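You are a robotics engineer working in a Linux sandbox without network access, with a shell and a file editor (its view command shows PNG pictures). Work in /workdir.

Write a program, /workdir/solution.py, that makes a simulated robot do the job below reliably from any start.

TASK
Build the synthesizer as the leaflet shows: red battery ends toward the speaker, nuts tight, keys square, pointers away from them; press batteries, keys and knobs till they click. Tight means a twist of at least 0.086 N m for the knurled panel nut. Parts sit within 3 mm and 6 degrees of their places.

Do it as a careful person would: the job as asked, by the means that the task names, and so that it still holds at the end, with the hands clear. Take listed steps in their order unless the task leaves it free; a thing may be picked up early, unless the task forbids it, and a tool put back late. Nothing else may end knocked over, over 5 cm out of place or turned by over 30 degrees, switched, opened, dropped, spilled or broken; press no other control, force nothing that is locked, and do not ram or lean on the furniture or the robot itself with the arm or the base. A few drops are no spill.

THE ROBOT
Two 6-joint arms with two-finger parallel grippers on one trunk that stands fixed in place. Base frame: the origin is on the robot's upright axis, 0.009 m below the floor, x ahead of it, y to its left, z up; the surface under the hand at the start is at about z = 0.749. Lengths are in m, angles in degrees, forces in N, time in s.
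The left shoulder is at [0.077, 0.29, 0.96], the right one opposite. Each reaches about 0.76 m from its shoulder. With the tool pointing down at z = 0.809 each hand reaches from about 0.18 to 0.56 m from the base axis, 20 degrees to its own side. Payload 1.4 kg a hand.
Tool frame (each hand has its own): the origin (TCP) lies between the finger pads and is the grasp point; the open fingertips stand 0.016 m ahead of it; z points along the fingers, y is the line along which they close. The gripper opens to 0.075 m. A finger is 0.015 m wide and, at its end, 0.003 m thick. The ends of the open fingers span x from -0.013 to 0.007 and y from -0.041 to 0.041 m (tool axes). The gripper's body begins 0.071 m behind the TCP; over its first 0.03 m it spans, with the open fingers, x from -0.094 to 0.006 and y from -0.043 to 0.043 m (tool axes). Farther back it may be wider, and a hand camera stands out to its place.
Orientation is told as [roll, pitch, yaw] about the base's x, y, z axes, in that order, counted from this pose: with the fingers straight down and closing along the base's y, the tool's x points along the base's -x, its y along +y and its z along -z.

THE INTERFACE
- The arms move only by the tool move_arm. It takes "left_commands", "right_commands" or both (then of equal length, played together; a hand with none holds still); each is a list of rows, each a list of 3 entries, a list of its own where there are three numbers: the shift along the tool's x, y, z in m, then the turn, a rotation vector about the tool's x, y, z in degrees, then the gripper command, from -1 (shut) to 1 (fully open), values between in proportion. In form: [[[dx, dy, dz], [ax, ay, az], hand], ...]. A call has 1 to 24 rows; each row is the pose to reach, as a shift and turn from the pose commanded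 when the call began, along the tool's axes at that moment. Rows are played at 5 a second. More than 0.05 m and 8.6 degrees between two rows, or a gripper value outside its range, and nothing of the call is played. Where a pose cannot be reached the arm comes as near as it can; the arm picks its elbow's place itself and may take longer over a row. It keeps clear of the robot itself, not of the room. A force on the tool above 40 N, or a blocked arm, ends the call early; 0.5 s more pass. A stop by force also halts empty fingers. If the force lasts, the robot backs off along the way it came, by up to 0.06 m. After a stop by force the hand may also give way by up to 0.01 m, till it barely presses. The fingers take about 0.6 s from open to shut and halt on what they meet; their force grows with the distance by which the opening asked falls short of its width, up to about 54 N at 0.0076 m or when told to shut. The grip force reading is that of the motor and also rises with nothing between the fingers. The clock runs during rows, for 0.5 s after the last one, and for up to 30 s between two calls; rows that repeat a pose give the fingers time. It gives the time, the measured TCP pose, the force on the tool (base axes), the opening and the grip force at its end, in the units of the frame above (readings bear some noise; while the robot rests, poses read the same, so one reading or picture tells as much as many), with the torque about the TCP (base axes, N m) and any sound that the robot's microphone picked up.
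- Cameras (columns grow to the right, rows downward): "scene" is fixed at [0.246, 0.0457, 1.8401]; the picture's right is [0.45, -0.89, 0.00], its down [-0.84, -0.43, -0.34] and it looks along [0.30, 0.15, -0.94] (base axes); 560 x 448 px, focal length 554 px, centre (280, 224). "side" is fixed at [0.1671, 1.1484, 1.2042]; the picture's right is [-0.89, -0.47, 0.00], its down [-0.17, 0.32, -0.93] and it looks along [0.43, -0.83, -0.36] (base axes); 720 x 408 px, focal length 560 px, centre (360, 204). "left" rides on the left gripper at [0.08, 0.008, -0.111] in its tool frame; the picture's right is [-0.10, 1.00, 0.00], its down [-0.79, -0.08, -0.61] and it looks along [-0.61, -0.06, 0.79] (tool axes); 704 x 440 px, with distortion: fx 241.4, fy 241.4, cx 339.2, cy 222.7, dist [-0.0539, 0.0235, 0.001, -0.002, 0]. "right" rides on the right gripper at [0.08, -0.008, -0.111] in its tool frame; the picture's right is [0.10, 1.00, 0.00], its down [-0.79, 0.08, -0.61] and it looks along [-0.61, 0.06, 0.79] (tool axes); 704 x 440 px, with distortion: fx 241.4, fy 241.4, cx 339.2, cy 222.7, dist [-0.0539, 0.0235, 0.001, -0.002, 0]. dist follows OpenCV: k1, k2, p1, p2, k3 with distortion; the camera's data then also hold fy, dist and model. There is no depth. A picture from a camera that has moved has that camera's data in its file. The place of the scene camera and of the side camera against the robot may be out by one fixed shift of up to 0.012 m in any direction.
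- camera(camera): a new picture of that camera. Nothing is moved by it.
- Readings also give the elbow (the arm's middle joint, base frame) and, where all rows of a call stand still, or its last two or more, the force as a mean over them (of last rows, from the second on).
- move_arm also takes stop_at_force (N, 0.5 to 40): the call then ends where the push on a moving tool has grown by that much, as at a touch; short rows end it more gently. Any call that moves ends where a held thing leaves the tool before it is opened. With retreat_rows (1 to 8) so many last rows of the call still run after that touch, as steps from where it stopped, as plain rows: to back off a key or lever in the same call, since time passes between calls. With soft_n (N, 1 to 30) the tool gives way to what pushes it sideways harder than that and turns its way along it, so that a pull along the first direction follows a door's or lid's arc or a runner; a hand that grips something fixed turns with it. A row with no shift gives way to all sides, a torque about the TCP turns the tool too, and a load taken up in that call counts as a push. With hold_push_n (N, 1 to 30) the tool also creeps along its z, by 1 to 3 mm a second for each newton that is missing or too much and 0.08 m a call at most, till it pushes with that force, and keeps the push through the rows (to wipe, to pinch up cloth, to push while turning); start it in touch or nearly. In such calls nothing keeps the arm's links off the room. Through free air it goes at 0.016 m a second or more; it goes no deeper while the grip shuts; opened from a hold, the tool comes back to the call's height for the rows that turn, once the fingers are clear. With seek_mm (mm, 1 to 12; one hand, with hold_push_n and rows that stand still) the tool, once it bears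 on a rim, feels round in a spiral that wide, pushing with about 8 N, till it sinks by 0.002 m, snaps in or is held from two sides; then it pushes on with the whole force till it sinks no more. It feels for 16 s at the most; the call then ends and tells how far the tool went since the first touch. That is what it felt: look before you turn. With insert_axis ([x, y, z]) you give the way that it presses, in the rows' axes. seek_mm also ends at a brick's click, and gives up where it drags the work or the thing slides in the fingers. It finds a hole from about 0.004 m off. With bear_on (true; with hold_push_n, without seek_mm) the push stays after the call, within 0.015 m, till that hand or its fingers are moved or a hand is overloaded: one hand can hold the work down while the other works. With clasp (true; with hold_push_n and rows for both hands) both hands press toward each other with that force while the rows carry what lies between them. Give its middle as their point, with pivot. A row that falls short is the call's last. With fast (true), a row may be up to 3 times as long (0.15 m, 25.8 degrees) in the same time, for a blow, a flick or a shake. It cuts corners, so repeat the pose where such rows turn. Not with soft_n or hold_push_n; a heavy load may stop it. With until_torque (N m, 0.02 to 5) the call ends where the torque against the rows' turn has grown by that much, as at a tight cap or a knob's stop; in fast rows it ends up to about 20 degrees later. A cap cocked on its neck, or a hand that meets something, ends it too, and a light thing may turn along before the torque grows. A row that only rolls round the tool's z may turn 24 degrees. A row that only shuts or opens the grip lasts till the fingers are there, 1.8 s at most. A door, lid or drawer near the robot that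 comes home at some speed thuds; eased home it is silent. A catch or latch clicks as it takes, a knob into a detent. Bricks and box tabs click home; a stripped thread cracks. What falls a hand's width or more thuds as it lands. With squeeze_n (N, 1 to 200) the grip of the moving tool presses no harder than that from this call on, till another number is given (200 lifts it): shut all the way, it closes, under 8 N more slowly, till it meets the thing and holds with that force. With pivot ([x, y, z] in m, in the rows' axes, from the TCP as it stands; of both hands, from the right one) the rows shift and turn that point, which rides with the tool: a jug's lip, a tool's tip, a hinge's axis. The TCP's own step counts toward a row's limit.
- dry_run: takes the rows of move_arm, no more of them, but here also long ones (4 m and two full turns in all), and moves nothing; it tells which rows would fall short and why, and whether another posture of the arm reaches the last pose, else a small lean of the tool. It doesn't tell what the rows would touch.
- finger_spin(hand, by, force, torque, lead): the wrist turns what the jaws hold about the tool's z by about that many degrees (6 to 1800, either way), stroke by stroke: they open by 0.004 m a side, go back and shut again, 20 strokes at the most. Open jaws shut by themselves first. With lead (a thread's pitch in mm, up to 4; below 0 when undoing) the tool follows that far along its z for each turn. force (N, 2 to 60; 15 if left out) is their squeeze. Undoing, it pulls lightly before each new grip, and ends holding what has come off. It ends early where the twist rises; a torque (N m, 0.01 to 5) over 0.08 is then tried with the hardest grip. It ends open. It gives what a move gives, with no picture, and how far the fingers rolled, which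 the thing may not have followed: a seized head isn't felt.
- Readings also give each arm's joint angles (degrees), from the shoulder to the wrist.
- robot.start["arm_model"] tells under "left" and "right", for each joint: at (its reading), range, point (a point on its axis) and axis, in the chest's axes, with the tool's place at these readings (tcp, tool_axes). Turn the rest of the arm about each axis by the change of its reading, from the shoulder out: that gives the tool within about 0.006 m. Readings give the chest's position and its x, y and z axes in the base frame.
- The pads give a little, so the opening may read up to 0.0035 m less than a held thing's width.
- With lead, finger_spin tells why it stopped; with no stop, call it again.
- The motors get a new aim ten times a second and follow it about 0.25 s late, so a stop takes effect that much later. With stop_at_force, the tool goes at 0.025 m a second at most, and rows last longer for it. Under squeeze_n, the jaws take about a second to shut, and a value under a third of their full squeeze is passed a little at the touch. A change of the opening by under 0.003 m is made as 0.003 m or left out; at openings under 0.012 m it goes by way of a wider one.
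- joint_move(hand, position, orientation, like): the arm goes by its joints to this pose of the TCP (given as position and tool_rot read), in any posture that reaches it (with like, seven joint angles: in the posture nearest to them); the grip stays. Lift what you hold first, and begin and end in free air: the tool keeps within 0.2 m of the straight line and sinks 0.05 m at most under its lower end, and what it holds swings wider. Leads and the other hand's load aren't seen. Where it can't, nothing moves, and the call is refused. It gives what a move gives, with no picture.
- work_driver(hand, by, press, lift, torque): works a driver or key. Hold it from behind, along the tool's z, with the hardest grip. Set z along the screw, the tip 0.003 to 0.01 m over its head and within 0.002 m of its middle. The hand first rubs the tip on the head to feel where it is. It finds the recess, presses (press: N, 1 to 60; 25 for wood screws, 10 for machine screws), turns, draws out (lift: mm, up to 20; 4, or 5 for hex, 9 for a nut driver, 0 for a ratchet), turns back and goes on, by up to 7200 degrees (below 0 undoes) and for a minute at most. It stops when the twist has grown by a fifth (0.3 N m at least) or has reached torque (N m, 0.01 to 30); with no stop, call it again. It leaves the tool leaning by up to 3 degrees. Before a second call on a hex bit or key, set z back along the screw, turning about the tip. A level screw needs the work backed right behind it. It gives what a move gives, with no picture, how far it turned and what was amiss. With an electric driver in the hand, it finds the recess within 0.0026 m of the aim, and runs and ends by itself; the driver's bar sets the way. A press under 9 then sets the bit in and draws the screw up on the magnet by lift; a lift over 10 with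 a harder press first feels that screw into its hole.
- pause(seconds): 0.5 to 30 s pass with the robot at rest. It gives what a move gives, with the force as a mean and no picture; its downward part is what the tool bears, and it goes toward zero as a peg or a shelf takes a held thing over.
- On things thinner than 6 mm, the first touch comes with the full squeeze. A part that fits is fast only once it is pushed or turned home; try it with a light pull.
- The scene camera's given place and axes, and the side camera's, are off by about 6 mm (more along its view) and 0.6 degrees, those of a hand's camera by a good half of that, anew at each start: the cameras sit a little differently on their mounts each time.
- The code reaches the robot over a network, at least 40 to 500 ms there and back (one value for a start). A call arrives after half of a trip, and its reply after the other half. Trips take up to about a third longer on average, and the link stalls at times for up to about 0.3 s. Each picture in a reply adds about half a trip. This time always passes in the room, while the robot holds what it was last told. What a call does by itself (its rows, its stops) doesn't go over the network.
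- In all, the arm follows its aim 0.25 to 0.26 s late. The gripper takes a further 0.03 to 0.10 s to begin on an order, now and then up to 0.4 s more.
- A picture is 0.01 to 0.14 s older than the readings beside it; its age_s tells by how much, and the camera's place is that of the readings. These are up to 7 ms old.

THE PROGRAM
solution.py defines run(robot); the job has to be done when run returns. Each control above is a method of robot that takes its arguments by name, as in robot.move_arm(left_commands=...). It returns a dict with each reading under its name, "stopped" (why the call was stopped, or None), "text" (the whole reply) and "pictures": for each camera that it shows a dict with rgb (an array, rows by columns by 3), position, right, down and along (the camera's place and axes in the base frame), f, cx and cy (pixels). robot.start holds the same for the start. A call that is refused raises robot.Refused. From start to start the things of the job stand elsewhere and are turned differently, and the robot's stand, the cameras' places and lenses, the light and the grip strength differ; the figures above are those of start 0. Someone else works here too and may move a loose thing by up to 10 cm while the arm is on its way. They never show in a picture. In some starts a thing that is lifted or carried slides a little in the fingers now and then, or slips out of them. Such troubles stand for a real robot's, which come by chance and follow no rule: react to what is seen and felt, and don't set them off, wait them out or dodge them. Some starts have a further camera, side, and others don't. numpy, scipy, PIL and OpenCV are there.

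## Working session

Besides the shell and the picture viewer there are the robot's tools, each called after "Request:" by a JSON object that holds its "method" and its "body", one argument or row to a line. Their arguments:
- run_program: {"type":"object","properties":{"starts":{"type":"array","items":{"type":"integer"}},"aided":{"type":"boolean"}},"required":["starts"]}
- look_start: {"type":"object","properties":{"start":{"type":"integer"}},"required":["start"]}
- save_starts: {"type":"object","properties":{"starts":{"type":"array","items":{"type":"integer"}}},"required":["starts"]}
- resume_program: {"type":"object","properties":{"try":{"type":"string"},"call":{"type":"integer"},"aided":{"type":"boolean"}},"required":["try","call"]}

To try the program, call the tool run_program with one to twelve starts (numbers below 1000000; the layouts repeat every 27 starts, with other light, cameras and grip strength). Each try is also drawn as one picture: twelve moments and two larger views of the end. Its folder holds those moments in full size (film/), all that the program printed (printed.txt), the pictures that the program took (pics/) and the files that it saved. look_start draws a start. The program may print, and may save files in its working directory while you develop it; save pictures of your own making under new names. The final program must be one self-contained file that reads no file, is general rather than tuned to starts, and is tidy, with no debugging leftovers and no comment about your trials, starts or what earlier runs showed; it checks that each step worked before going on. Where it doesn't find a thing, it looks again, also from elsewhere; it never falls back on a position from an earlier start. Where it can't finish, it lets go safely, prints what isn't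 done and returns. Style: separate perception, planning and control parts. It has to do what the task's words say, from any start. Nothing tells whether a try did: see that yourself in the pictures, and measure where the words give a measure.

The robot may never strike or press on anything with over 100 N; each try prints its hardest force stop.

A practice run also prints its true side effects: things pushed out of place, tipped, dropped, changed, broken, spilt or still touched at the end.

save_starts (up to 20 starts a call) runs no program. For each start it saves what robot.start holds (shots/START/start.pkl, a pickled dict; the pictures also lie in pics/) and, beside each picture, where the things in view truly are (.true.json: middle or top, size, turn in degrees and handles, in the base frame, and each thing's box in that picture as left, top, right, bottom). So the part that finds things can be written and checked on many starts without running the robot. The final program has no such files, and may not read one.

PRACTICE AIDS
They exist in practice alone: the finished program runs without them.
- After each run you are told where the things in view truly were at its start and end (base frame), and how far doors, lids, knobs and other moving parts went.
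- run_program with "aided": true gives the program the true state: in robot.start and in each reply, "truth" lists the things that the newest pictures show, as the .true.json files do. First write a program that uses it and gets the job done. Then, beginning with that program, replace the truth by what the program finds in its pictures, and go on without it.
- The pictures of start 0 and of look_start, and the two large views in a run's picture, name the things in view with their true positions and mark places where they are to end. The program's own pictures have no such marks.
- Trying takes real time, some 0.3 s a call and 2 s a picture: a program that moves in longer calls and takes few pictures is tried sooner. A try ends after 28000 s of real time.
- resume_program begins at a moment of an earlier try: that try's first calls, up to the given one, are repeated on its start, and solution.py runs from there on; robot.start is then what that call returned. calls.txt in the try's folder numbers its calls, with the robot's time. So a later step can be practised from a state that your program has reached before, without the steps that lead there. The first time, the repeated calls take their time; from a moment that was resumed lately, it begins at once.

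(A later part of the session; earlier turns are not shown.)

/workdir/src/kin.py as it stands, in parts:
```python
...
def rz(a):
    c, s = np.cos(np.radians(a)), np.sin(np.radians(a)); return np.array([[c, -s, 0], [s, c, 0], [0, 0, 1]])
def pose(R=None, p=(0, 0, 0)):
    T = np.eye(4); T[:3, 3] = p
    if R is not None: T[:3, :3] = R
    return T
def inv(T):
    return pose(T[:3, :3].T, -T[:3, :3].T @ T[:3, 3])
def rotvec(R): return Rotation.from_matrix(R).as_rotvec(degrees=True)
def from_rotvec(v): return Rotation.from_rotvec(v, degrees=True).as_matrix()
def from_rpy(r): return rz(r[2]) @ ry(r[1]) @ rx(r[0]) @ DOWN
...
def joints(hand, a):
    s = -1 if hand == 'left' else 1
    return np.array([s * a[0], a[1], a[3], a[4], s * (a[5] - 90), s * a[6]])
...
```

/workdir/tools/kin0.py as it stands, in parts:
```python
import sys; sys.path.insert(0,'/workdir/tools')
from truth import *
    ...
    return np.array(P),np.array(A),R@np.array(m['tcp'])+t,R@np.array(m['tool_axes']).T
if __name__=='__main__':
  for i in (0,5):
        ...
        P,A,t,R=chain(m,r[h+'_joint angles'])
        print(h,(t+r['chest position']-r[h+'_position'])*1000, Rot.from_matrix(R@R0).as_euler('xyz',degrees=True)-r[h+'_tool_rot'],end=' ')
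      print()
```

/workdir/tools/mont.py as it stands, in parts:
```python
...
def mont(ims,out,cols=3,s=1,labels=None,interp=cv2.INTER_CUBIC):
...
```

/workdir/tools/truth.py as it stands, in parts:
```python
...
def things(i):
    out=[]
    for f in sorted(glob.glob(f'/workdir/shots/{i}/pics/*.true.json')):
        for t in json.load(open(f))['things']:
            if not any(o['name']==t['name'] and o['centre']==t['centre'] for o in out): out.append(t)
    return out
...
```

```bash
cd /workdir; cat > src/vis0.py <<'E'
import numpy as np, cv2
from kin import *
def apply(T,X): return np.asarray(X)@T[:3,:3].T+T[:3,3]
def nudge(T,v): return T@pose(from_rotvec(np.degrees(v[3:])),v[:3])
class Solid:
    """Convex prism or frustum between two outlines."""
    def __init__(s,low,high,mat,smooth=False,T=None,top=None):
        V=np.vstack([low,high]).astype(float)/1000
        if T is not None: V=apply(T,V)
        n=len(low); i=np.arange(n); j=(i+1)%n; s.V=V
        N=np.vstack([np.cross(V[j]-V[i],V[i+n]-V[i]),[np.cross(V[2]-V[0],V[1]-V[0])],[np.cross(V[n+1]-V[n],V[n+2]-V[n])]])
        s.N=N/np.linalg.norm(N,axis=1)[:,None]; s.d=(s.N*V[np.r_[i,0,n]]).sum(1)
        s.E=np.vstack([np.c_[i,j,i,i*0+n,i*0],np.c_[i+n,j+n,i,i*0+n+1,i*0],np.c_[j,j+n,i,j,i*0+smooth]])
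        s.c=V.mean(0); s.r=np.linalg.norm(V-s.c,axis=1).max(); s.mat=mat; s.smooth=smooth
    def hit(s,o,D):
        den=D@s.N.T; num=s.d-s.N@o
        with np.errstate(divide='ignore',invalid='ignore'): t=num/den
        tin=np.where(den<0,t,-9); f=tin.argmax(1); tin=tin.max(1)
        return np.where((tin<np.where(den>0,t,9).min(1))&(tin>0),tin,np.inf),f
def box(x,y,z0,z1,w,h,mat,w1=None,h1=None,T=None):
    c=np.array([[-1,-1],[1,-1],[1,1],[-1,1]])/2
    return Solid(np.c_[c*[w,h]+[x,y],[z0]*4],np.c_[c*[w1 or w,h1 or h]+[x,y],[z1]*4],mat,T=T)
def cyl(x,y,z0,z1,r,mat,r1=None,n=20,T=None,ph=0):
    a=np.arange(n)*2*np.pi/n+np.radians(ph); c=np.c_[np.cos(a),np.sin(a)]*(1.008 if n>8 else 1)
    return Solid(np.c_[c*r+[x,y],[z0]*n],np.c_[c*(r1 or r)+[x,y],[z1]*n],mat,n>8,T)
def cast(model,o,D):
    t=np.full(len(D),np.inf); who=np.full(len(D),-1); U=D/np.linalg.norm(D,axis=1)[:,None]
    for k,s in enumerate(model):
        v=s.c-o; i=np.flatnonzero((U@v)**2>v@v-s.r**2)
        if len(i):
            h,f=s.hit(o,D[i]); b=h<t[i]; t[i[b]]=h[b]; who[i[b]]=k
    return t,who
class Pic:
    def __init__(s,p):
        s.rgb=p['rgb']; s.f=p['f']; s.c=np.array([p['cx'],p['cy']]); s.dist=np.array(p.get('dist',np.zeros(5)),float)
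        s.K=np.array([[s.f,0,s.c[0]],[0,s.f,s.c[1]],[0,0,1]])
        R=np.array([p['right'],p['down'],p['along']]).T; u,_,v=np.linalg.svd(R); s.T=pose(u@v,p['position'])
        s.im=cv2.GaussianBlur(s.rgb.astype(np.float32),(0,0),.6)
    def project(s,X):
        x=X[...,:2]/np.maximum(X[...,2:],1e-3); r=np.minimum((x*x).sum(-1),6); k=s.dist; a,b=x[...,0],x[...,1]
        g=1+r*(k[0]+r*k[1])
        return np.stack([a*g+2*k[2]*a*b+k[3]*(r+2*a*a),b*g+k[2]*(r+2*b*b)+2*k[3]*a*b],-1)*s.f+s.c
    def rays(s,u):
        x=cv2.undistortPoints(np.asarray(u,float).reshape(-1,1,2),s.K,s.dist)[:,0]; return np.c_[x,np.ones(len(x))]
    def at(s,u,im=None):
        u=np.asarray(u,np.float32); return cv2.remap(s.im if im is None else im,u if u.ndim==3 else u[:,None],None,cv2.INTER_LINEAR,borderMode=cv2.BORDER_REPLICATE)
def edges(model,pic,T,step=3.,mask=None):
    """returns solid idx, v0, v1, frac"""
    o=inv(T)[:3,3]; out=[]
    for k,s in enumerate(model):
        fr=s.N@o>s.d; a,b=fr[s.E[:,2]],fr[s.E[:,3]]; E=s.E[(a!=b)|(a&b&(s.E[:,4]==0))]
        if s.N.shape[0] and abs(s.d[-1]+s.d[-2])<.0004: E=E[E[:,3]==len(s.N)-1]
        Vc=apply(T,s.V); u=np.clip(pic.project(Vc),-300,1000); L=np.linalg.norm(u[E[:,0]]-u[E[:,1]],axis=1)/step
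        c=np.r_[0,np.cumsum(L)]; p=np.arange(.5,c[-1]); e=np.searchsorted(c,p)-1
        out.append(np.c_[p*0+k,E[e,0],E[e,1],(p-c[e])/L[e]])
    S=np.vstack(out); X,D=points(model,S); Xc=apply(T,X); u=pic.project(Xc)
    ok=(Xc[:,2]>.02)&(u>3).all(1)&(u<np.array(pic.rgb.shape[1::-1])-4).all(1)
    S,X,u=S[ok],X[ok],u[ok]
    t,_=cast(model,o,X-o); ok=t>1-.003
    if mask is not None: ok&=mask[u[:,1].astype(int),u[:,0].astype(int)]==0
    return S[ok]
def points(model,S):
    off=np.cumsum([0]+[len(s.V) for s in model]); V=np.vstack([s.V for s in model]); k=off[S[:,0].astype(int)]
    A=V[k+S[:,1].astype(int)]; D=V[k+S[:,2].astype(int)]-A
    return A+D*S[:,3:],D/np.linalg.norm(D,axis=1)[:,None]
def search(pic,T,X,D,R):
    u=pic.project(apply(T,X)); t=pic.project(apply(T,X+D*1e-4))-u; t/=np.linalg.norm(t,axis=1)[:,None]; n=t[:,::-1]*[1,-1]
    s=np.arange(-R-1.5,R+1.6,.5); P=sum(pic.at(u[:,None]+n[:,None]*s[:,None]+t[:,None]*k) for k in (-1,0,1))/3
    G=np.linalg.norm(P[:,2:]-P[:,:-2],axis=2); s=s[2:-2]; g=G[:,1:-1]; pk=(g>=G[:,2:])&(g>G[:,:-2])
    sc=pk*(g/(g+25))*(g>6)*np.exp(-.5*(s/R*1.3)**2); i=sc.argmax(1); r=np.arange(len(i))
    a,b,c=G[r,i],G[r,i+1],G[r,i+2]; d=s[i]+.25*np.clip((a-c)/np.minimum(a-2*b+c,-1e-6),-1,1)
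    return u+n*d[:,None],n,(sc[r,i]>0)*b/(b+25)
def fit(model,pic,T,ranges=(10,6,4,2.5,2),mask=None):
    for R in ranges:
        S=edges(model,pic,T,mask=mask); X,D=points(model,S); m,n,w=search(pic,T,X,D,R)
        for it in range(4):
            Xc=apply(T,X); r=((m-pic.project(Xc))*n).sum(1)
            g=np.c_[n,-(n*Xc[:,:2]).sum(1)/Xc[:,2]]*(pic.f/Xc[:,2:])@T[:3,:3]; J=np.c_[g,np.cross(X,g)]
            W=w/(1+(r/(R*.3))**2)**2; H=J.T@(J*W[:,None])
            T=nudge(T,np.linalg.solve(H+np.diag([1e4]*3+[1e2]*3),J.T@(W*r)))
    return dict(T=T,S=S,m=m,n=n,w=w,r=r,H=H,score=(w*np.exp(-r*r/2/.7**2)).mean())
def draw(model,pic,T,s=3,crop=None,col=(0,255,255),im=None):
    if im is None: im=cv2.resize(pic.rgb,None,fx=s,fy=s,interpolation=cv2.INTER_CUBIC)
    X,_=points(model,edges(model,pic,T,1.)); u=((pic.project(apply(T,X))+.5)*s).astype(int)
    im[u[:,1],u[:,0]]=col
    if crop: 
        a=np.maximum(u.min(0)-crop,0); b=u.max(0)+crop; im=im[a[1]:b[1],a[0]:b[0]]
    return im
E
cat > tools/pl0.py <<'E'
import sys,pickle,json,time; sys.path[:0]=['/workdir/tools','/workdir/src']
from vis0 import *; from mont import *; import truth
np.set_printoptions(precision=2,suppress=True,linewidth=170)
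PP=dict(L=260,W=80,H=20,sx=119,hr=5,hz=44,sr=2.8,sz=66,rx=70,ro=15.5,ri=12,rz=25,l1=-71,l2=-8,ly=-26,lw=56,lh=15,p=20,pl=10,pw=2,bw=54,bh=17,bz=22)
def plinth(p):
    globals().update({'_'+k:v for k,v in p.items()})
    m=[box(0,0,0,_H,_L,_W,'wood'),cyl(_rx,0,_H,_rz,_ro,'black'),cyl(_rx,0,_rz,_rz+.05,_ri,'wood')]
    for x in (-_sx,_sx): m+=[cyl(x,0,_H,_hz,_hr,'brass'),cyl(x,0,_hz,_sz,_sr,'steel')]
    for x in (_l1,_l2): m+=[box(x,_ly,_H,_H+.1,_lw,_lh,'white'),box(x-_p,_ly,_H,_H+.2,_pl,_pw,'black'),box(x+_p,_ly,_H,_H+.2,_pl,_pw,'red'),box(x+_p,_ly,_H,_H+.2,_pw,_pl,'red'),box(x,0,_H,_bz,_bw,_bh,'black')]
    return m
def gmask(L,c):
    a=np.array([l['pic']['rgb'].mean(2) for l in L if l['cam']==c]); m=(np.percentile(a,70,axis=0)<85).astype(np.uint8); m[:170]=0
    m[310:,200:520]=1
    return cv2.dilate(cv2.morphologyEx(m,cv2.MORPH_CLOSE,np.ones((15,15))),np.ones((9,9)))
if __name__=='__main__':
    M=plinth(PP); out={}; ims=[]
    for st in (1,2,9,13):
        L=pickle.load(open(f'runs/005_start{st}/log.pkl','rb')); mask=gmask(L,'left')
        t=[t for t in truth.things(st) if 'plinth' in t['name']][0]; P=pose(rz(t['yaw']),t['centre'][:2]+[t['foot_top_z'][0]])
        L=[l for l in L if l['tag']=='plinth']; E=None; rng=np.random.default_rng(0)
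        for l in L: l['P']=Pic(l['pic']); l['tool']=pose(from_rpy(l['read']['left_tool_rot']),l['read']['left_position']); l['n']=len(edges(M,l['P'],inv(l['P'].T)@P,mask=mask))
        def tryE(l,E,**k): return fit(M,l['P'],inv(l['tool']@E@inv(l['tool'])@l['P'].T)@P,mask=mask,**k)
        def getE(l,f): return inv(l['tool'])@P@inv(f['T'])@inv(l['P'].T)@l['tool']
        best=[]
        for l in sorted(L,key=lambda l:-l['n'])[:3]:
            best+=[(f['score'],getE(l,f)) for f in [tryE(l,pose(from_rotvec(rng.normal(0,3,3)),rng.normal(0,.005,3)),ranges=(16,12,8,5,3)) for k in range(8)]]
        E=max(best,key=lambda b:b[0])[1]
        for l in L:
            f=max([tryE(l,E@pose(from_rotvec(rng.normal(0,1,3)*(k>0)),rng.normal(0,.004,3)*(k>0)),ranges=(12,8,5,3,2)) for k in range(6)],key=lambda f:f['score']); l['fit']=f; e=getE(l,f); R=l['tool'][:3,:3]
            print(st,len(f['S']),round(f['score'],2),'tool',e[:3,3]*1000,rotvec(e[:3,:3]),'base',R@e[:3,3]*1000,R@rotvec(e[:3,:3]),joints('left',l['read']['left_joint angles']).round())
        out[st]=(L,P,mask); l=max(L,key=lambda l:l['n']); ims.append(draw(M,l['P'],l['fit']['T'],2,10))
    pickle.dump(out,open('v/pl.pkl','wb')); mont(ims[:2],'v/a.png',1)
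E
time python3 tools/pl0.py | awk 'NR<=34'
```

```text
1 922 0.31 tool [14.75 -1.51 -9.74] [ 0.95  1.9  -1.5 ] base [-10.09  13.87   4.53] [0.18 1.24 2.28] [-27.  17. 122.   2. -20.  58.]
1 748 0.37 tool [12.31 -4.16 -3.35] [ 1.99  1.55 -1.78] base [-1.74 12.98  2.95] [0.89 1.37 2.62] [-34.  17. 115.  21. -17.  79.]
1 716 0.34 tool [12.51 -0.16 -6.88] [ 1.84  1.26 -2.03] base [-1.25 11.99  7.65] [0.87 1.64 2.37] [-32.  34.  86.  52. -10.  60.]
1 760 0.19 tool [  4.85 -24.71 -17.85] [-2.45  1.72 -5.77] base [ 6.3  -2.23 30.14] [-3.93  4.37  2.76] [ -2.   8. 131.   2.  17. -84.]
1 539 0.24 tool [ 12.64  11.25 -27.18] [ 1.44  3.8  -2.38] base [-7.62 10.66 29.21] [-0.58  3.76  2.78] [-13.  49.  54.  84.  -3.  -4.]
1 577 0.31 tool [ 5.7   2.75 -8.98] [-0.36  2.65 -2.51] base [-7.1   3.37  7.67] [0.27 2.23 2.9 ] [-24.  56.  47.  64. -11.  -8.]
1 835 0.15 tool [-11.71 -13.66   0.05] [-4.42  7.56 -5.84] base [17.68 -0.44  3.3 ] [-3.24  9.57  2.96] [ -9.  35.  82.  50.  13. -57.]
1 318 0.16 tool [ 10.68  72.01 -38.82] [13.56  0.26 -2.36] base [-77.    20.99  20.93] [ -6.51 -12.12   0.39] [ -2.  37.  79.  50.  -2. -65.]
1 821 0.11 tool [ 5.86 -2.08 -2.58] [-1.48  1.98 -1.7 ] base [-1.59 -6.17  2.18] [-1.3   2.24  1.53] [ -8.  25.  93.  51.  -3. -68.]
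1 926 0.25 tool [15.63 -4.05 -6.98] [-2.02 -4.71 -0.64] base [ -6.55 -13.92   8.51] [4.46 0.08 2.61] [ -1.  30.  95.  31.  13. -67.]
1 714 0.33 tool [14.19 -2.86 -8.08] [ 2.52  0.76 -2.4 ] base [ 3.89 13.4   8.95] [1.77 1.72 2.56] [-34.  30.  88.  62.  -4.  84.]
1 513 0.22 tool [-11.46 -11.99 -27.73] [-6.11  7.82 -3.17] base [  7.91 -11.34  29.2 ] [2.72 8.79 4.87] [-14.  33.  75.  61.  -9. -30.]
1 1098 0.23 tool [ 9.37  7.96 -0.88] [ 4.97  3.83 -0.55] base [ 6.31 10.58  0.36] [2.98 5.55 0.04] [-23.  11. 132.  -7.   9.  56.]
1 632 0.32 tool [  6.01  -3.58 -10.24] [-2.91 -0.12 -2.56] base [-3.1  -6.79  9.9 ] [2.94 0.81 2.4 ] [-11.  54.  49.  84.  -5. -35.]
1 973 0.23 tool [11.17 -3.63 -3.6 ] [-2.93 -2.51 -1.15] base [ -5.95 -10.18   3.47] [2.97 1.03 2.51] [ -5.  22. 108.  24.   9. -57.]
1 644 0.37 tool [ 5.84 -1.66 -6.15] [-1.27  3.86 -1.94] base [-4.93  3.42  6.23] [3.68 0.01 2.6 ] [-34.  42.  72.  65. -14.  32.]
2 937 0.42 tool [10.46  0.7  -5.48] [-1.17 -0.28 -3.12] base [-6.68  9.18  3.35] [-1.88 -1.66  2.21] [-20.   9. 134.  -1. -22.  56.]
2 629 0.45 tool [11.46  5.27 -9.46] [ 1.51  0.54 -1.48] base [ 1.02  9.35 12.66] [-0.12  1.24  1.8 ] [-27.   8. 128.  19. -18.  76.]
2 789 0.52 tool [ 3.7   1.25 -6.87] [-0.39  2.21 -1.  ] base [-0.6   3.09  7.25] [ 2.02 -0.21  1.38] [-25.  23. 104.  46. -10.  58.]
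2 764 0.36 tool [-2.75  6.38 -6.63] [ 1.75  1.54 -3.7 ] base [-8.64  4.18  0.26] [-3.8  -0.9   1.98] [ 11.  -3. 143.   1.  19. -81.]
2 611 0.41 tool [  5.91 -18.57 -26.95] [-9.46  2.98 -2.31] base [ -1.47 -20.28  26.31] [9.54 3.32 1.23] [-2. 36. 78. 74. -3. -4.]
2 542 0.52 tool [ 0.51 -4.47 -3.73] [-2.72  1.58 -0.99] base [-1.91 -4.76  2.8 ] [2.52 1.06 1.84] [-17.  39.  78.  50. -11.  -8.]
2 639 0.5 tool [ 4.12 -3.64 -1.47] [-3.1  -0.76 -1.97] base [ 0.13 -4.96  2.79] [1.97 2.56 1.91] [  1.  23. 101.  43.  14. -55.]
2 480 0.4 tool [ 4.97 -8.72 -8.52] [-4.54  0.03 -2.16] base [ 4.56 -7.18 10.04] [2.81 4.01 1.15] [  8.  50.  52.  84.  12. -44.]
2 451 0.42 tool [ 6.5  -0.45 -1.55] [-1.01 -1.69 -1.03] base [-1.74 -6.42  0.83] [1.63 0.4  1.46] [  9.  28.  95.  44.  -1. -64.]
2 679 0.48 tool [ 1.78  0.72 -8.65] [-2.22  1.9  -1.38] base [-0.57 -0.32  8.84] [ 2.93 -0.6   1.23] [-13.  42.  69.  73. -13.  33.]
2 524 0.37 tool [ 9.34  9.19 -6.79] [ 0.87 -1.97 -1.32] base [-12.83  -5.99   4.15] [ 1.29 -1.58  1.48] [  4.  14. 109.  46.  -3. -66.]
2 721 0.44 tool [ 2.89 -3.28 -0.26] [-2.27 -0.32 -2.3 ] base [ 1.81 -3.57  1.77] [0.02 2.44 2.14] [ 10.  21. 110.  26.  13. -66.]
2 644 0.49 tool [ -0.43  26.42 -30.55] [ 9.47  3.15 -1.5 ] base [-18.82  13.12  33.24] [-8.21 -5.7   1.35] [ -7.  48.  58.  78.  -6. -59.]
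2 595 0.47 tool [10.41 -5.35 -7.73] [-1.91  0.91 -1.75] base [-1.87 10.97  8.53] [ 0.21 -2.23  1.59] [-27.  20. 105.  56.  -4.  82.]
2 556 0.46 tool [-0.47  3.05 -9.11] [-0.84  1.21 -0.82] base [-2.73  1.65  9.08] [0.03 1.33 1.04] [ -4.  21.  93.  54.  -9. -30.]
2 895 0.34 tool [ 9.23  2.57 -4.71] [ 0.33  0.17 -2.4 ] base [-2.16 10.45  0.26] [-1.47  1.07  1.6 ] [-15.   0. 144. -10.   7.  55.]
9 848 0.21 tool [-14.81   7.83 -13.54] [2.53 6.29 5.91] base [ -3.21 -13.24  16.69] [ 8.61  2.56 -0.41] [-40.   5. 139.  -1. -22.  55.]
9 633 0.23 tool [-21.46  -8.87  -9.45] [-1.38  8.31  4.49] base [-20.74 -14.09  -0.01] [ 7.85 -5.42 -0.03] [-48.   5. 131.  18. -19.  76.]
real	0m15.373s
user	0m14.493s
sys	0m1.041s
```

View /workdir/v/a.png

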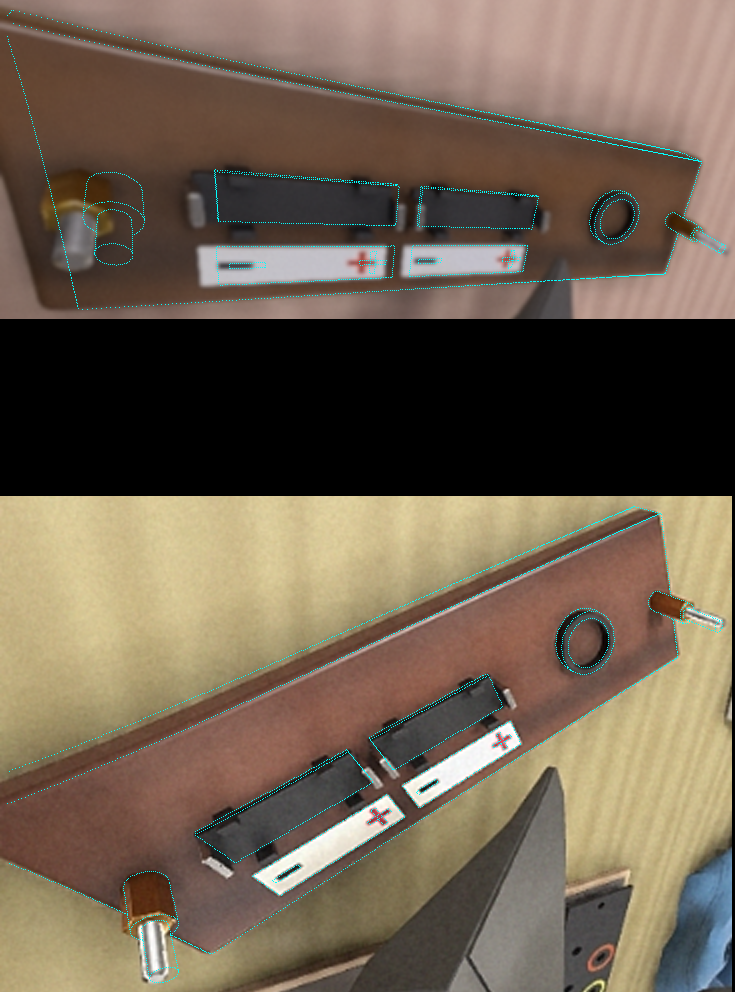

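```bash
cd /workdir; python3 - <<'E'
import sys; sys.path[:0]=['tools','src']
from pl0 import *
out=pickle.load(open('v/pl.pkl','rb'))
c=[]
for st in (2,13,9):
    L,P,mask=out[st]
    for i,l in enumerate(L):
        for k,X in enumerate(([-.09,0,.03],[0.09,0,.035],[-.01,0,.03])):
            x=apply(inv(l['P'].T)@P,X); u=l['P'].project(x)
            if 80<u[0]<620 and 50<u[1]<165: c.append((x[2],st,i,u,k))
c.sort(key=lambda a:a[0]); c=[a for a in c if a[4]==0][:4]+[a for a in c if a[4]==1][:2]
mont([out[st][0][i]['pic']['rgb'][max(int(u[1])-55,0):int(u[1])+55,int(u[0])-75:int(u[0])+75] for z,st,i,u,k in c],'v/a.png',2,4.6,[f'{a[1]}:{a[2]} {a[0]:.3f}' for a in c])
E
```

```text
(no output)
```

View /workdir/v/a.png

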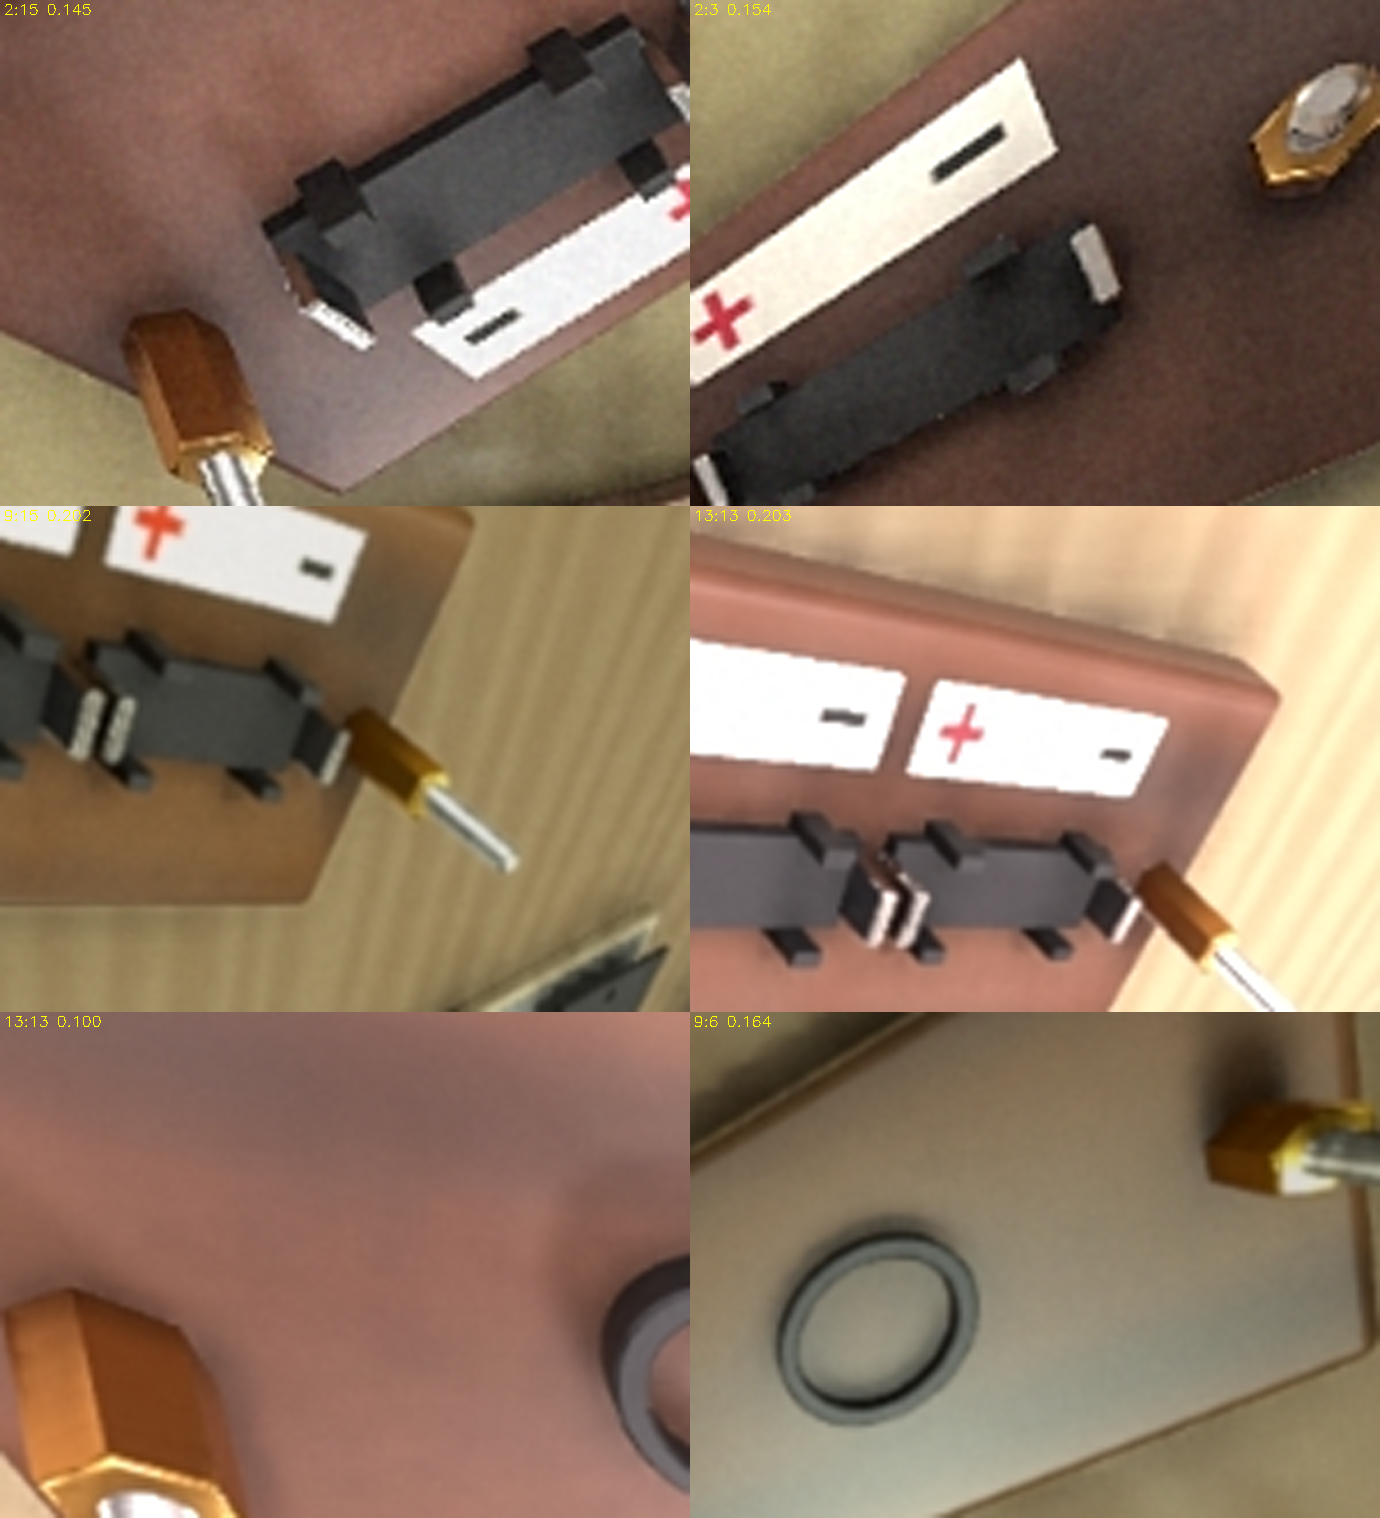

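```bash
cd /workdir; cat > src/vis0.py <<'E'
import numpy as np, cv2
from scipy.spatial import ConvexHull
from kin import *
def apply(T,X): return np.asarray(X)@T[:3,:3].T+T[:3,3]
def nudge(T,v): return T@pose(from_rotvec(np.degrees(v[3:])),v[:3])
def unit(v): return v/np.linalg.norm(v,axis=-1,keepdims=True)
COL=dict(wood=(120,78,60),black=(45,45,48),white=(235,235,230),red=(200,40,40),green=(35,125,65),blue=(35,80,190),yellow=(215,200,50),panel=(60,60,66),teal=(40,160,125),pale=(190,190,185))
class Solid:
    def __init__(s,pts,mat=None,crease=50,flat=False,w=1.):
        pts=np.asarray(pts,float)/1000; h=ConvexHull(pts); s.V=pts; eq=h.equations
        f=np.repeat(np.arange(len(eq)),3); g=h.neighbors.ravel(); v=np.stack([np.roll(h.simplices,-1,1),np.roll(h.simplices,-2,1)],-1).reshape(-1,2)
        cos=(eq[f,:3]*eq[g,:3]).sum(1); k=(f<g)&(cos<.9999)
        if flat: k&=(eq[f,2]>.99)|(eq[g,2]>.99)
        s.E=v[k]; s.F=np.stack([eq[f[k]],eq[g[k]]],1); s.sharp=cos[k]<np.cos(np.radians(crease))
        s.P=eq[np.unique(eq.round(4)+0.,axis=0,return_index=True)[1]]
        s.c=pts.mean(0); s.r=np.linalg.norm(pts-s.c,axis=1).max(); s.mat=mat; s.w=w
    def hit(s,o,D):
        den=D@s.P[:,:3].T; den[den==0]=1e-12; t=-(s.P[:,:3]@o+s.P[:,3])/den
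        tin=np.where(den<0,t,-9).max(1)
        return np.where((tin<np.where(den>0,t,9).min(1))&(tin>0),tin,np.inf)
def box(x,y,z0,z1,w,h,mat=None,b=0,**k):
    c=np.array([[-1,-1],[1,-1],[1,1],[-1,1]])/2
    L=[(w,h,z0),(w,h,z1)] if not b else [(w-2*b,h-2*b,z0),(w-2*b,h-2*b,z1)]+[(w-2*b*i,h-2*b*(1-i),z) for i in (0,1) for z in (z0+b,z1-b)]
    return Solid(np.vstack([np.c_[c*[a,d]+[x,y],[z]*4] for a,d,z in L]),mat,flat=z1-z0<.4,**k)
def lathe(x,y,prof,mat=None,n=20,ph=0,**k):
    a=np.arange(n)*2*np.pi/n+np.radians(ph); c=np.c_[np.cos(a),np.sin(a)]*(1.008 if n>8 else 1)
    return Solid(np.vstack([np.c_[c*r+[x,y],[z]*n] for r,z in prof]),mat,flat=prof[-1][1]-prof[0][1]<.4,**k)
def cyl(x,y,z0,z1,r,mat=None,**k): return lathe(x,y,[(r,z0),(r,z1)],mat,**k)
def cast(model,o,D):
    t=np.full(len(D),np.inf); who=np.full(len(D),-1); U=unit(D)
    for k,s in enumerate(model):
        v=s.c-o; i=np.flatnonzero((U@v)**2>v@v-s.r**2)
        if len(i):
            h=s.hit(o,D[i]); b=h<t[i]; t[i[b]]=h[b]; who[i[b]]=k
    return t,who
class Pic:
    def __init__(s,p):
        s.rgb=p['rgb']; s.f=p['f']; s.c=np.array([p['cx'],p['cy']]); s.dist=np.array(p.get('dist',np.zeros(5)),float)
        s.K=np.array([[s.f,0,s.c[0]],[0,s.f,s.c[1]],[0,0,1]])
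        R=np.array([p['right'],p['down'],p['along']]).T; u,_,v=np.linalg.svd(R); s.T=pose(u@v,p['position'])
        s.mask=None; s._im=None
    @property
    def im(s):
        if s._im is None: s._im=cv2.GaussianBlur(s.rgb.astype(np.float32),(0,0),.7)
        return s._im
    def project(s,X):
        x=X[...,:2]/np.maximum(X[...,2:],1e-3); r=np.minimum((x*x).sum(-1),6); k=s.dist; a,b=x[...,0],x[...,1]
        g=1+r*(k[0]+r*k[1])
        return np.stack([a*g+2*k[2]*a*b+k[3]*(r+2*a*a),b*g+k[2]*(r+2*b*b)+2*k[3]*a*b],-1)*s.f+s.c
    def rays(s,u):
        x=cv2.undistortPoints(np.asarray(u,float).reshape(-1,1,2),s.K,s.dist)[:,0]; return np.c_[x,np.ones(len(x))]
    def at(s,u,im=None):
        u=np.asarray(u,np.float32); return cv2.remap(s.im if im is None else im,u if u.ndim==3 else u[:,None],None,cv2.INTER_LINEAR,borderMode=cv2.BORDER_REPLICATE)
    def sees(s,Xc):
        u=s.project(Xc); ok=(Xc[:,2]>.02)&(u>3).all(1)&(u<np.array(s.rgb.shape[1::-1])-4).all(1)
        if s.mask is not None: ok[ok]=s.mask[u[ok,1].astype(int),u[ok,0].astype(int)]==0
        return ok
def edges(model,pic,T,step=3.):
    o=inv(T)[:3,3]; out=[]
    for k,s in enumerate(model):
        if not s.w: continue
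        a,b=(s.F@np.r_[o,1]>0).T; E=s.E[(a!=b)|(a&b&s.sharp)]
        u=np.clip(pic.project(apply(T,s.V)),-300,1000); L=np.linalg.norm(u[E[:,0]]-u[E[:,1]],axis=1)/step*s.w
        c=np.r_[0,np.cumsum(L)]; p=np.arange(.5,c[-1]); e=np.searchsorted(c,p)-1
        out.append(np.c_[p*0+k,E[e,0],E[e,1],(p-c[e])/L[e]])
    S=np.vstack(out); X,D=points(model,S); ok=pic.sees(apply(T,X)); S,X=S[ok],X[ok]
    return S[cast(model,o,X-o)[0]>1-.003]
def points(model,S):
    off=np.cumsum([0]+[len(s.V) for s in model]); V=np.vstack([s.V for s in model]); k=off[S[:,0].astype(int)]
    A=V[k+S[:,1].astype(int)]; D=V[k+S[:,2].astype(int)]-A
    return A+D*S[:,3:],unit(D)
def frame(pic,T,X,D):
    u=pic.project(apply(T,X)); t=unit(pic.project(apply(T,X+D*1e-4))-u); return u,t,t[:,::-1]*[1,-1]
def polarity(model,pic,T,X,D):
    u,t,n=frame(pic,T,X,D); C=np.array([COL.get(s.mat,(np.nan,)*3) for s in model]+[(np.nan,)*3],float)
    a,b=(C[cast(model,inv(T)[:3,3],pic.rays(u+k*n)@T[:3,:3])[1]] for k in (-.8,.8))
    e=np.nan_to_num(b-a); m=np.linalg.norm(e,axis=1,keepdims=True); return e/np.maximum(m,1)*(m>50)
def search(pic,T,X,D,pol,R):
    u,t,n=frame(pic,T,X,D)
    s=np.arange(-R-1.5,R+1.6,.5); P=sum(pic.at(u[:,None]+n[:,None]*s[:,None]+t[:,None]*k) for k in (-1,0,1))/3
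    d=P[:,2:]-P[:,:-2]; G=np.linalg.norm(d,axis=2); s=s[2:-2]; g=G[:,1:-1]; pk=(g>=G[:,2:])&(g>G[:,:-2])
    pk&=(d[:,1:-1]*pol[:,None]).sum(2)>=.3*g*pol.any(1)[:,None]
    c=g/(P[:,2:-2].mean(2)+25); c=c*c/(c*c+.1**2)
    sc=pk*c*(g>4)*np.exp(-.5*(s/R*1.3)**2); i=sc.argmax(1); r=np.arange(len(i))
    a,b,e=G[r,i],G[r,i+1],G[r,i+2]; d=s[i]+.25*np.clip((a-e)/np.minimum(a-2*b+e,-1e-6),-1,1)
    return u+n*d[:,None],n,(sc[r,i]>0)*c[r,i]
def jac(pic,T,X,n):
    Xc=apply(T,X); g=np.c_[n,-(n*Xc[:,:2]).sum(1)/Xc[:,2]]*(pic.f/Xc[:,2:])@T[:3,:3]; return np.c_[g,np.cross(X,g)]
def fit(model,pic,T,ranges=(6,4,2.5,2)):
    for k,R in enumerate(ranges):
        if k in (0,len(ranges)-2):
            S=edges(model,pic,T); X,D=points(model,S)
            if len(S)<10: return dict(T=T,S=S,score=0)
            pol=polarity(model,pic,T,X,D)
        m,n,w=search(pic,T,X,D,pol,R)
        for it in range(3):
            r=((m-pic.project(apply(T,X)))*n).sum(1); J=jac(pic,T,X,n)
            W=w/(1+(r/(R*.4))**2)**2; H=J.T@(J*W[:,None])
            T=nudge(T,np.linalg.solve(H+np.diag([1e4]*3+[1e2]*3),J.T@(W*r)))
    return dict(T=T,S=S,m=m,n=n,w=w,r=r,H=H,score=(w*np.exp(-r*r/2/.8**2)).mean())
def coarse(model,pic,T,cov,N=1500,seed=0):
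    rng=np.random.default_rng(seed); S=edges(model,pic,T,5.)
    if len(S)<10: return [T]
    S=S[rng.permutation(len(S))[:200]]; X,D=points(model,S); pol=polarity(model,pic,T,X,D); u,t,n=frame(pic,T,X,D)
    J=np.stack([jac(pic,T,X,n*0+e) for e in np.eye(2)],1).astype(np.float32); L=np.linalg.cholesky(cov); J=J@L
    spread=np.sqrt((J**2).sum((1,2)).mean()); Z=rng.normal(size=(N,6)); Z[0]=0; G=np.einsum('nij,nik->jk',J,J)/len(J)
    has=pol.any(1)
    for sg in (5,3.5,2.5,1.7,1.2):
        if sg>max(spread/3,1.3): continue
        im=cv2.GaussianBlur(np.log(pic.im+25),(0,0),sg*.7); A=np.linalg.cholesky(np.linalg.inv(np.eye(6)*2+G/sg**2*1.5))
        for rep in range(2):
            U=u+(Z@J.reshape(-1,6).T).reshape(len(Z),-1,2); d=pic.at(U+n*sg*.7,im)-pic.at(U-n*sg*.7,im)
            g=np.where(has,np.maximum(np.einsum('ijk,jk->ij',d,pol),0),np.sqrt(np.einsum('ijk,ijk->ij',d,d)))
            sc=(g/(g+.25)).mean(1)-.001*(Z*Z).sum(1); top=Z[np.argsort(-sc)[:30]]
            Z=np.vstack([top,np.repeat(top,20,0)+rng.normal(size=(600,6))@A.T])
    out=[]
    for z in top:
        if all((z-o)@G@(z-o)>9 for o in out): out.append(z)
    return [nudge(T,L@z) for z in out[:3]]
def adjoint(T):
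    R,p=T[:3,:3],T[:3,3]; return np.block([[R,np.cross(p,R.T).T],[np.zeros((3,3)),R]])
def cov6(mm,deg,T=np.eye(4)):
    A=adjoint(T); return A@np.diag(np.r_[np.ones(3)*mm/1000,np.radians(np.ones(3)*deg)]**2)@A.T
def locate(model,pic,T,cov,seed=0): return max((fit(model,pic,t) for t in coarse(model,pic,T,cov,seed=seed)),key=lambda f:f['score'])
def draw(model,pic,T,s=3,crop=None,col=(0,255,255),im=None):
    if im is None: im=cv2.resize(pic.rgb,None,fx=s,fy=s,interpolation=cv2.INTER_CUBIC)
    X,_=points(model,edges(model,pic,T,1.)); u=((pic.project(apply(T,X))+.5)*s).astype(int)
    im[u[:,1],u[:,0]]=col
    if crop and len(u): 
        a=np.maximum(u.min(0)-crop,0); b=u.max(0)+crop; im=im[a[1]:b[1],a[0]:b[0]]
    return im
def tune(build,par,free,items,rounds=4,R=2.5):
    """items: list of [pic,T]; refines the model's dimensions."""
    par=dict(par)
    for _ in range(rounds):
        M=build(par); Ms=[build({**par,k:par[k]+.01}) for k in free]; H=np.eye(len(free))*.5; b=np.zeros(len(free)); sc=[]
        for it in items:
            pic=it[0]; f=fit(M,pic,it[1],(4,R,R)); T=it[1]=f['T']; X,_=points(M,f['S']); u=pic.project(apply(T,X)); n=f['n']; sc.append(f['score'])
            A=np.array([((pic.project(apply(T,points(m,f['S'])[0]))-u)*n).sum(1)/.01 for m in Ms]).T; J=jac(pic,T,X,n); r=((f['m']-u)*n).sum(1)
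            W=np.sqrt(f['w'])/(1+(r/R*2)**2); A=A*W[:,None]; J=J*W[:,None]; A-=J@np.linalg.lstsq(J,A,rcond=None)[0]; H+=A.T@A; b+=A.T@(r*W); pic._im=None
        for k,d in zip(free,np.linalg.solve(H,b)): par[k]=round(par[k]+float(d)*1.3,2)
    print(np.mean(sc).round(3),par); return par
E
cat > tools/pl0.py <<'E'
import sys,pickle,json,time; sys.path[:0]=['/workdir/tools','/workdir/src']
from vis0 import *; from mont import *; import truth
from types import SimpleNamespace as NS
np.set_printoptions(precision=2,suppress=True,linewidth=170)
PP=dict(L=260,W=80,H=20,b=1.2,sx=119,hr=5.5,hz=44,sr=2.8,sz=66,rx=70,ro=15.5,ri=12,rz=25,l1=-71,l2=-8,ly=-26,lw=56,lh=15,p=20,pl=10,pw=2,bw=56,bh=17,bz=23,cx=18,cy=8.5,cw=6,ct=2.5,cz=33,ex=27,ez=36,ew=10,et=2,sb=1)
def plinth(p):
    p=NS(**p)
    m=[box(0,0,0,p.H,p.L,p.W,'wood',b=p.b,w=.5) if 0 else Solid(box(0,0,0,p.H,p.L,p.W,b=p.b).V*1000,'wood',w=.5),cyl(p.rx,0,p.H,p.rz,p.ro,'black',crease=100),cyl(p.rx,0,p.rz,p.rz+.05,p.ri,w=.3)]
    for x in (-p.sx,p.sx): m+=[cyl(x,0,p.H,p.hz,p.hr,n=6,crease=100),lathe(x,0,[(p.sr,p.hz),(p.sr,p.sz-p.sb),(p.sr-p.sb,p.sz)],crease=100)]
    for x in (p.l1,p.l2):
        m+=[box(x,p.ly,p.H,p.H+.1,p.lw,p.lh,'white'),box(x-p.p,p.ly,p.H,p.H+.2,p.pl,p.pw,'black'),box(x+p.p,p.ly,p.H,p.H+.2,p.pl,p.pw,'red'),box(x+p.p,p.ly,p.H,p.H+.2,p.pw,p.pl,'red'),box(x,0,p.H,p.bz,p.bw,p.bh,'black',crease=100)]
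        m+=[box(x+i*p.cx,j*p.cy,p.H,p.cz,p.cw,p.ct,'black',crease=100) for i in (-1,1) for j in (-1,1)]+[box(x+i*p.ex,0,p.H,p.ez,p.et,p.ew,crease=100) for i in (-1,1)]
    return m
def gmask(L,c):
    a=np.array([l['pic']['rgb'].mean(2) for l in L if l['cam']==c]); m=(np.percentile(a,70,axis=0)<85).astype(np.uint8); m[:170]=0
    m[310:,200:520]=1
    return cv2.dilate(cv2.morphologyEx(m,cv2.MORPH_CLOSE,np.ones((15,15))),np.ones((9,9)))
if __name__=='__main__':
    M=plinth(PP); out={}; ims=[]
    for st in (2,13,1,9):
        L=pickle.load(open(f'runs/005_start{st}/log.pkl','rb')); mask=gmask(L,'left')
        t=[t for t in truth.things(st) if 'plinth' in t['name']][0]; P=pose(rz(t['yaw']),t['centre'][:2]+[t['foot_top_z'][0]])
        L=[l for l in L if l['tag']=='plinth']
        for l in L:
            p=l['P']=Pic(l['pic']); p.mask=mask; l['tool']=pose(from_rpy(l['read']['left_tool_rot']),l['read']['left_position'])
            l['fit']=max([locate(M,p,inv(p.T)@P,cov6(6,2.5,inv(P)@l['tool']),seed=k) for k in range(2)],key=lambda f:f['score']); p._im=None
        out[st]=(L,P,mask); print(st,np.array([l['fit']['score'] for l in L]))
    pickle.dump(out,open('v/pl.pkl','wb'))
    items=[[l['P'],l['fit']['T']] for st in out for l in out[st][0] if l['fit']['score']>.45]
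    par=tune(plinth,PP,[k for k in PP if k not in('L','H')],items,8)
    pickle.dump(par,open('v/plpar.pkl','wb')); M=plinth(par)
    mont([draw(M,*items[i],2.5,10) for i in (0,13)],'v/a.png',1)
E
time python3 tools/pl0.py
```

```text
2 [0.58 0.6  0.61 0.56 0.64 0.68 0.62 0.62 0.59 0.63 0.6  0.59 0.66 0.63 0.64 0.56]
13 [0.56 0.57 0.53 0.53 0.57 0.57 0.55 0.57 0.58 0.55 0.49 0.52 0.52 0.43 0.53 0.52]
1 [0.52 0.5  0.5  0.48 0.52 0.54 0.5  0.46 0.52 0.41 0.51 0.52 0.43 0.51 0.44 0.51]
9 [0.52 0.53 0.55 0.58 0.54 0.63 0.56 0.53 0.61 0.57 0.59 0.52 0.56 0.5  0.59 0.57]
0.637 {'L': 260, 'W': 79.35, 'H': 20, 'b': 2.07, 'sx': 118.45, 'hr': 5.61, 'hz': 41.24, 'sr': 2.35, 'sz': 66.18, 'rx': 68.2, 'ro': 15.09, 'ri': 12.2, 'rz': 25.47, 'l1': -70.26, 'l2': -8.1, 'ly': -25.01, 'lw': 55.63, 'lh': 14.5, 'p': 19.26, 'pl': 9.43, 'pw': 2.44, 'bw': 55.75, 'bh': 16.89, 'bz': 22.79, 'cx': 17.07, 'cy': 9.1, 'cw': 5.83, 'ct': 2.7, 'cz': 30.82, 'ex': 27.59, 'ez': 34.35, 'ew': 9.36, 'et': 2.5, 'sb': 0.03}
real	0m23.696s
user	0m43.892s
sys	0m0.711s
```

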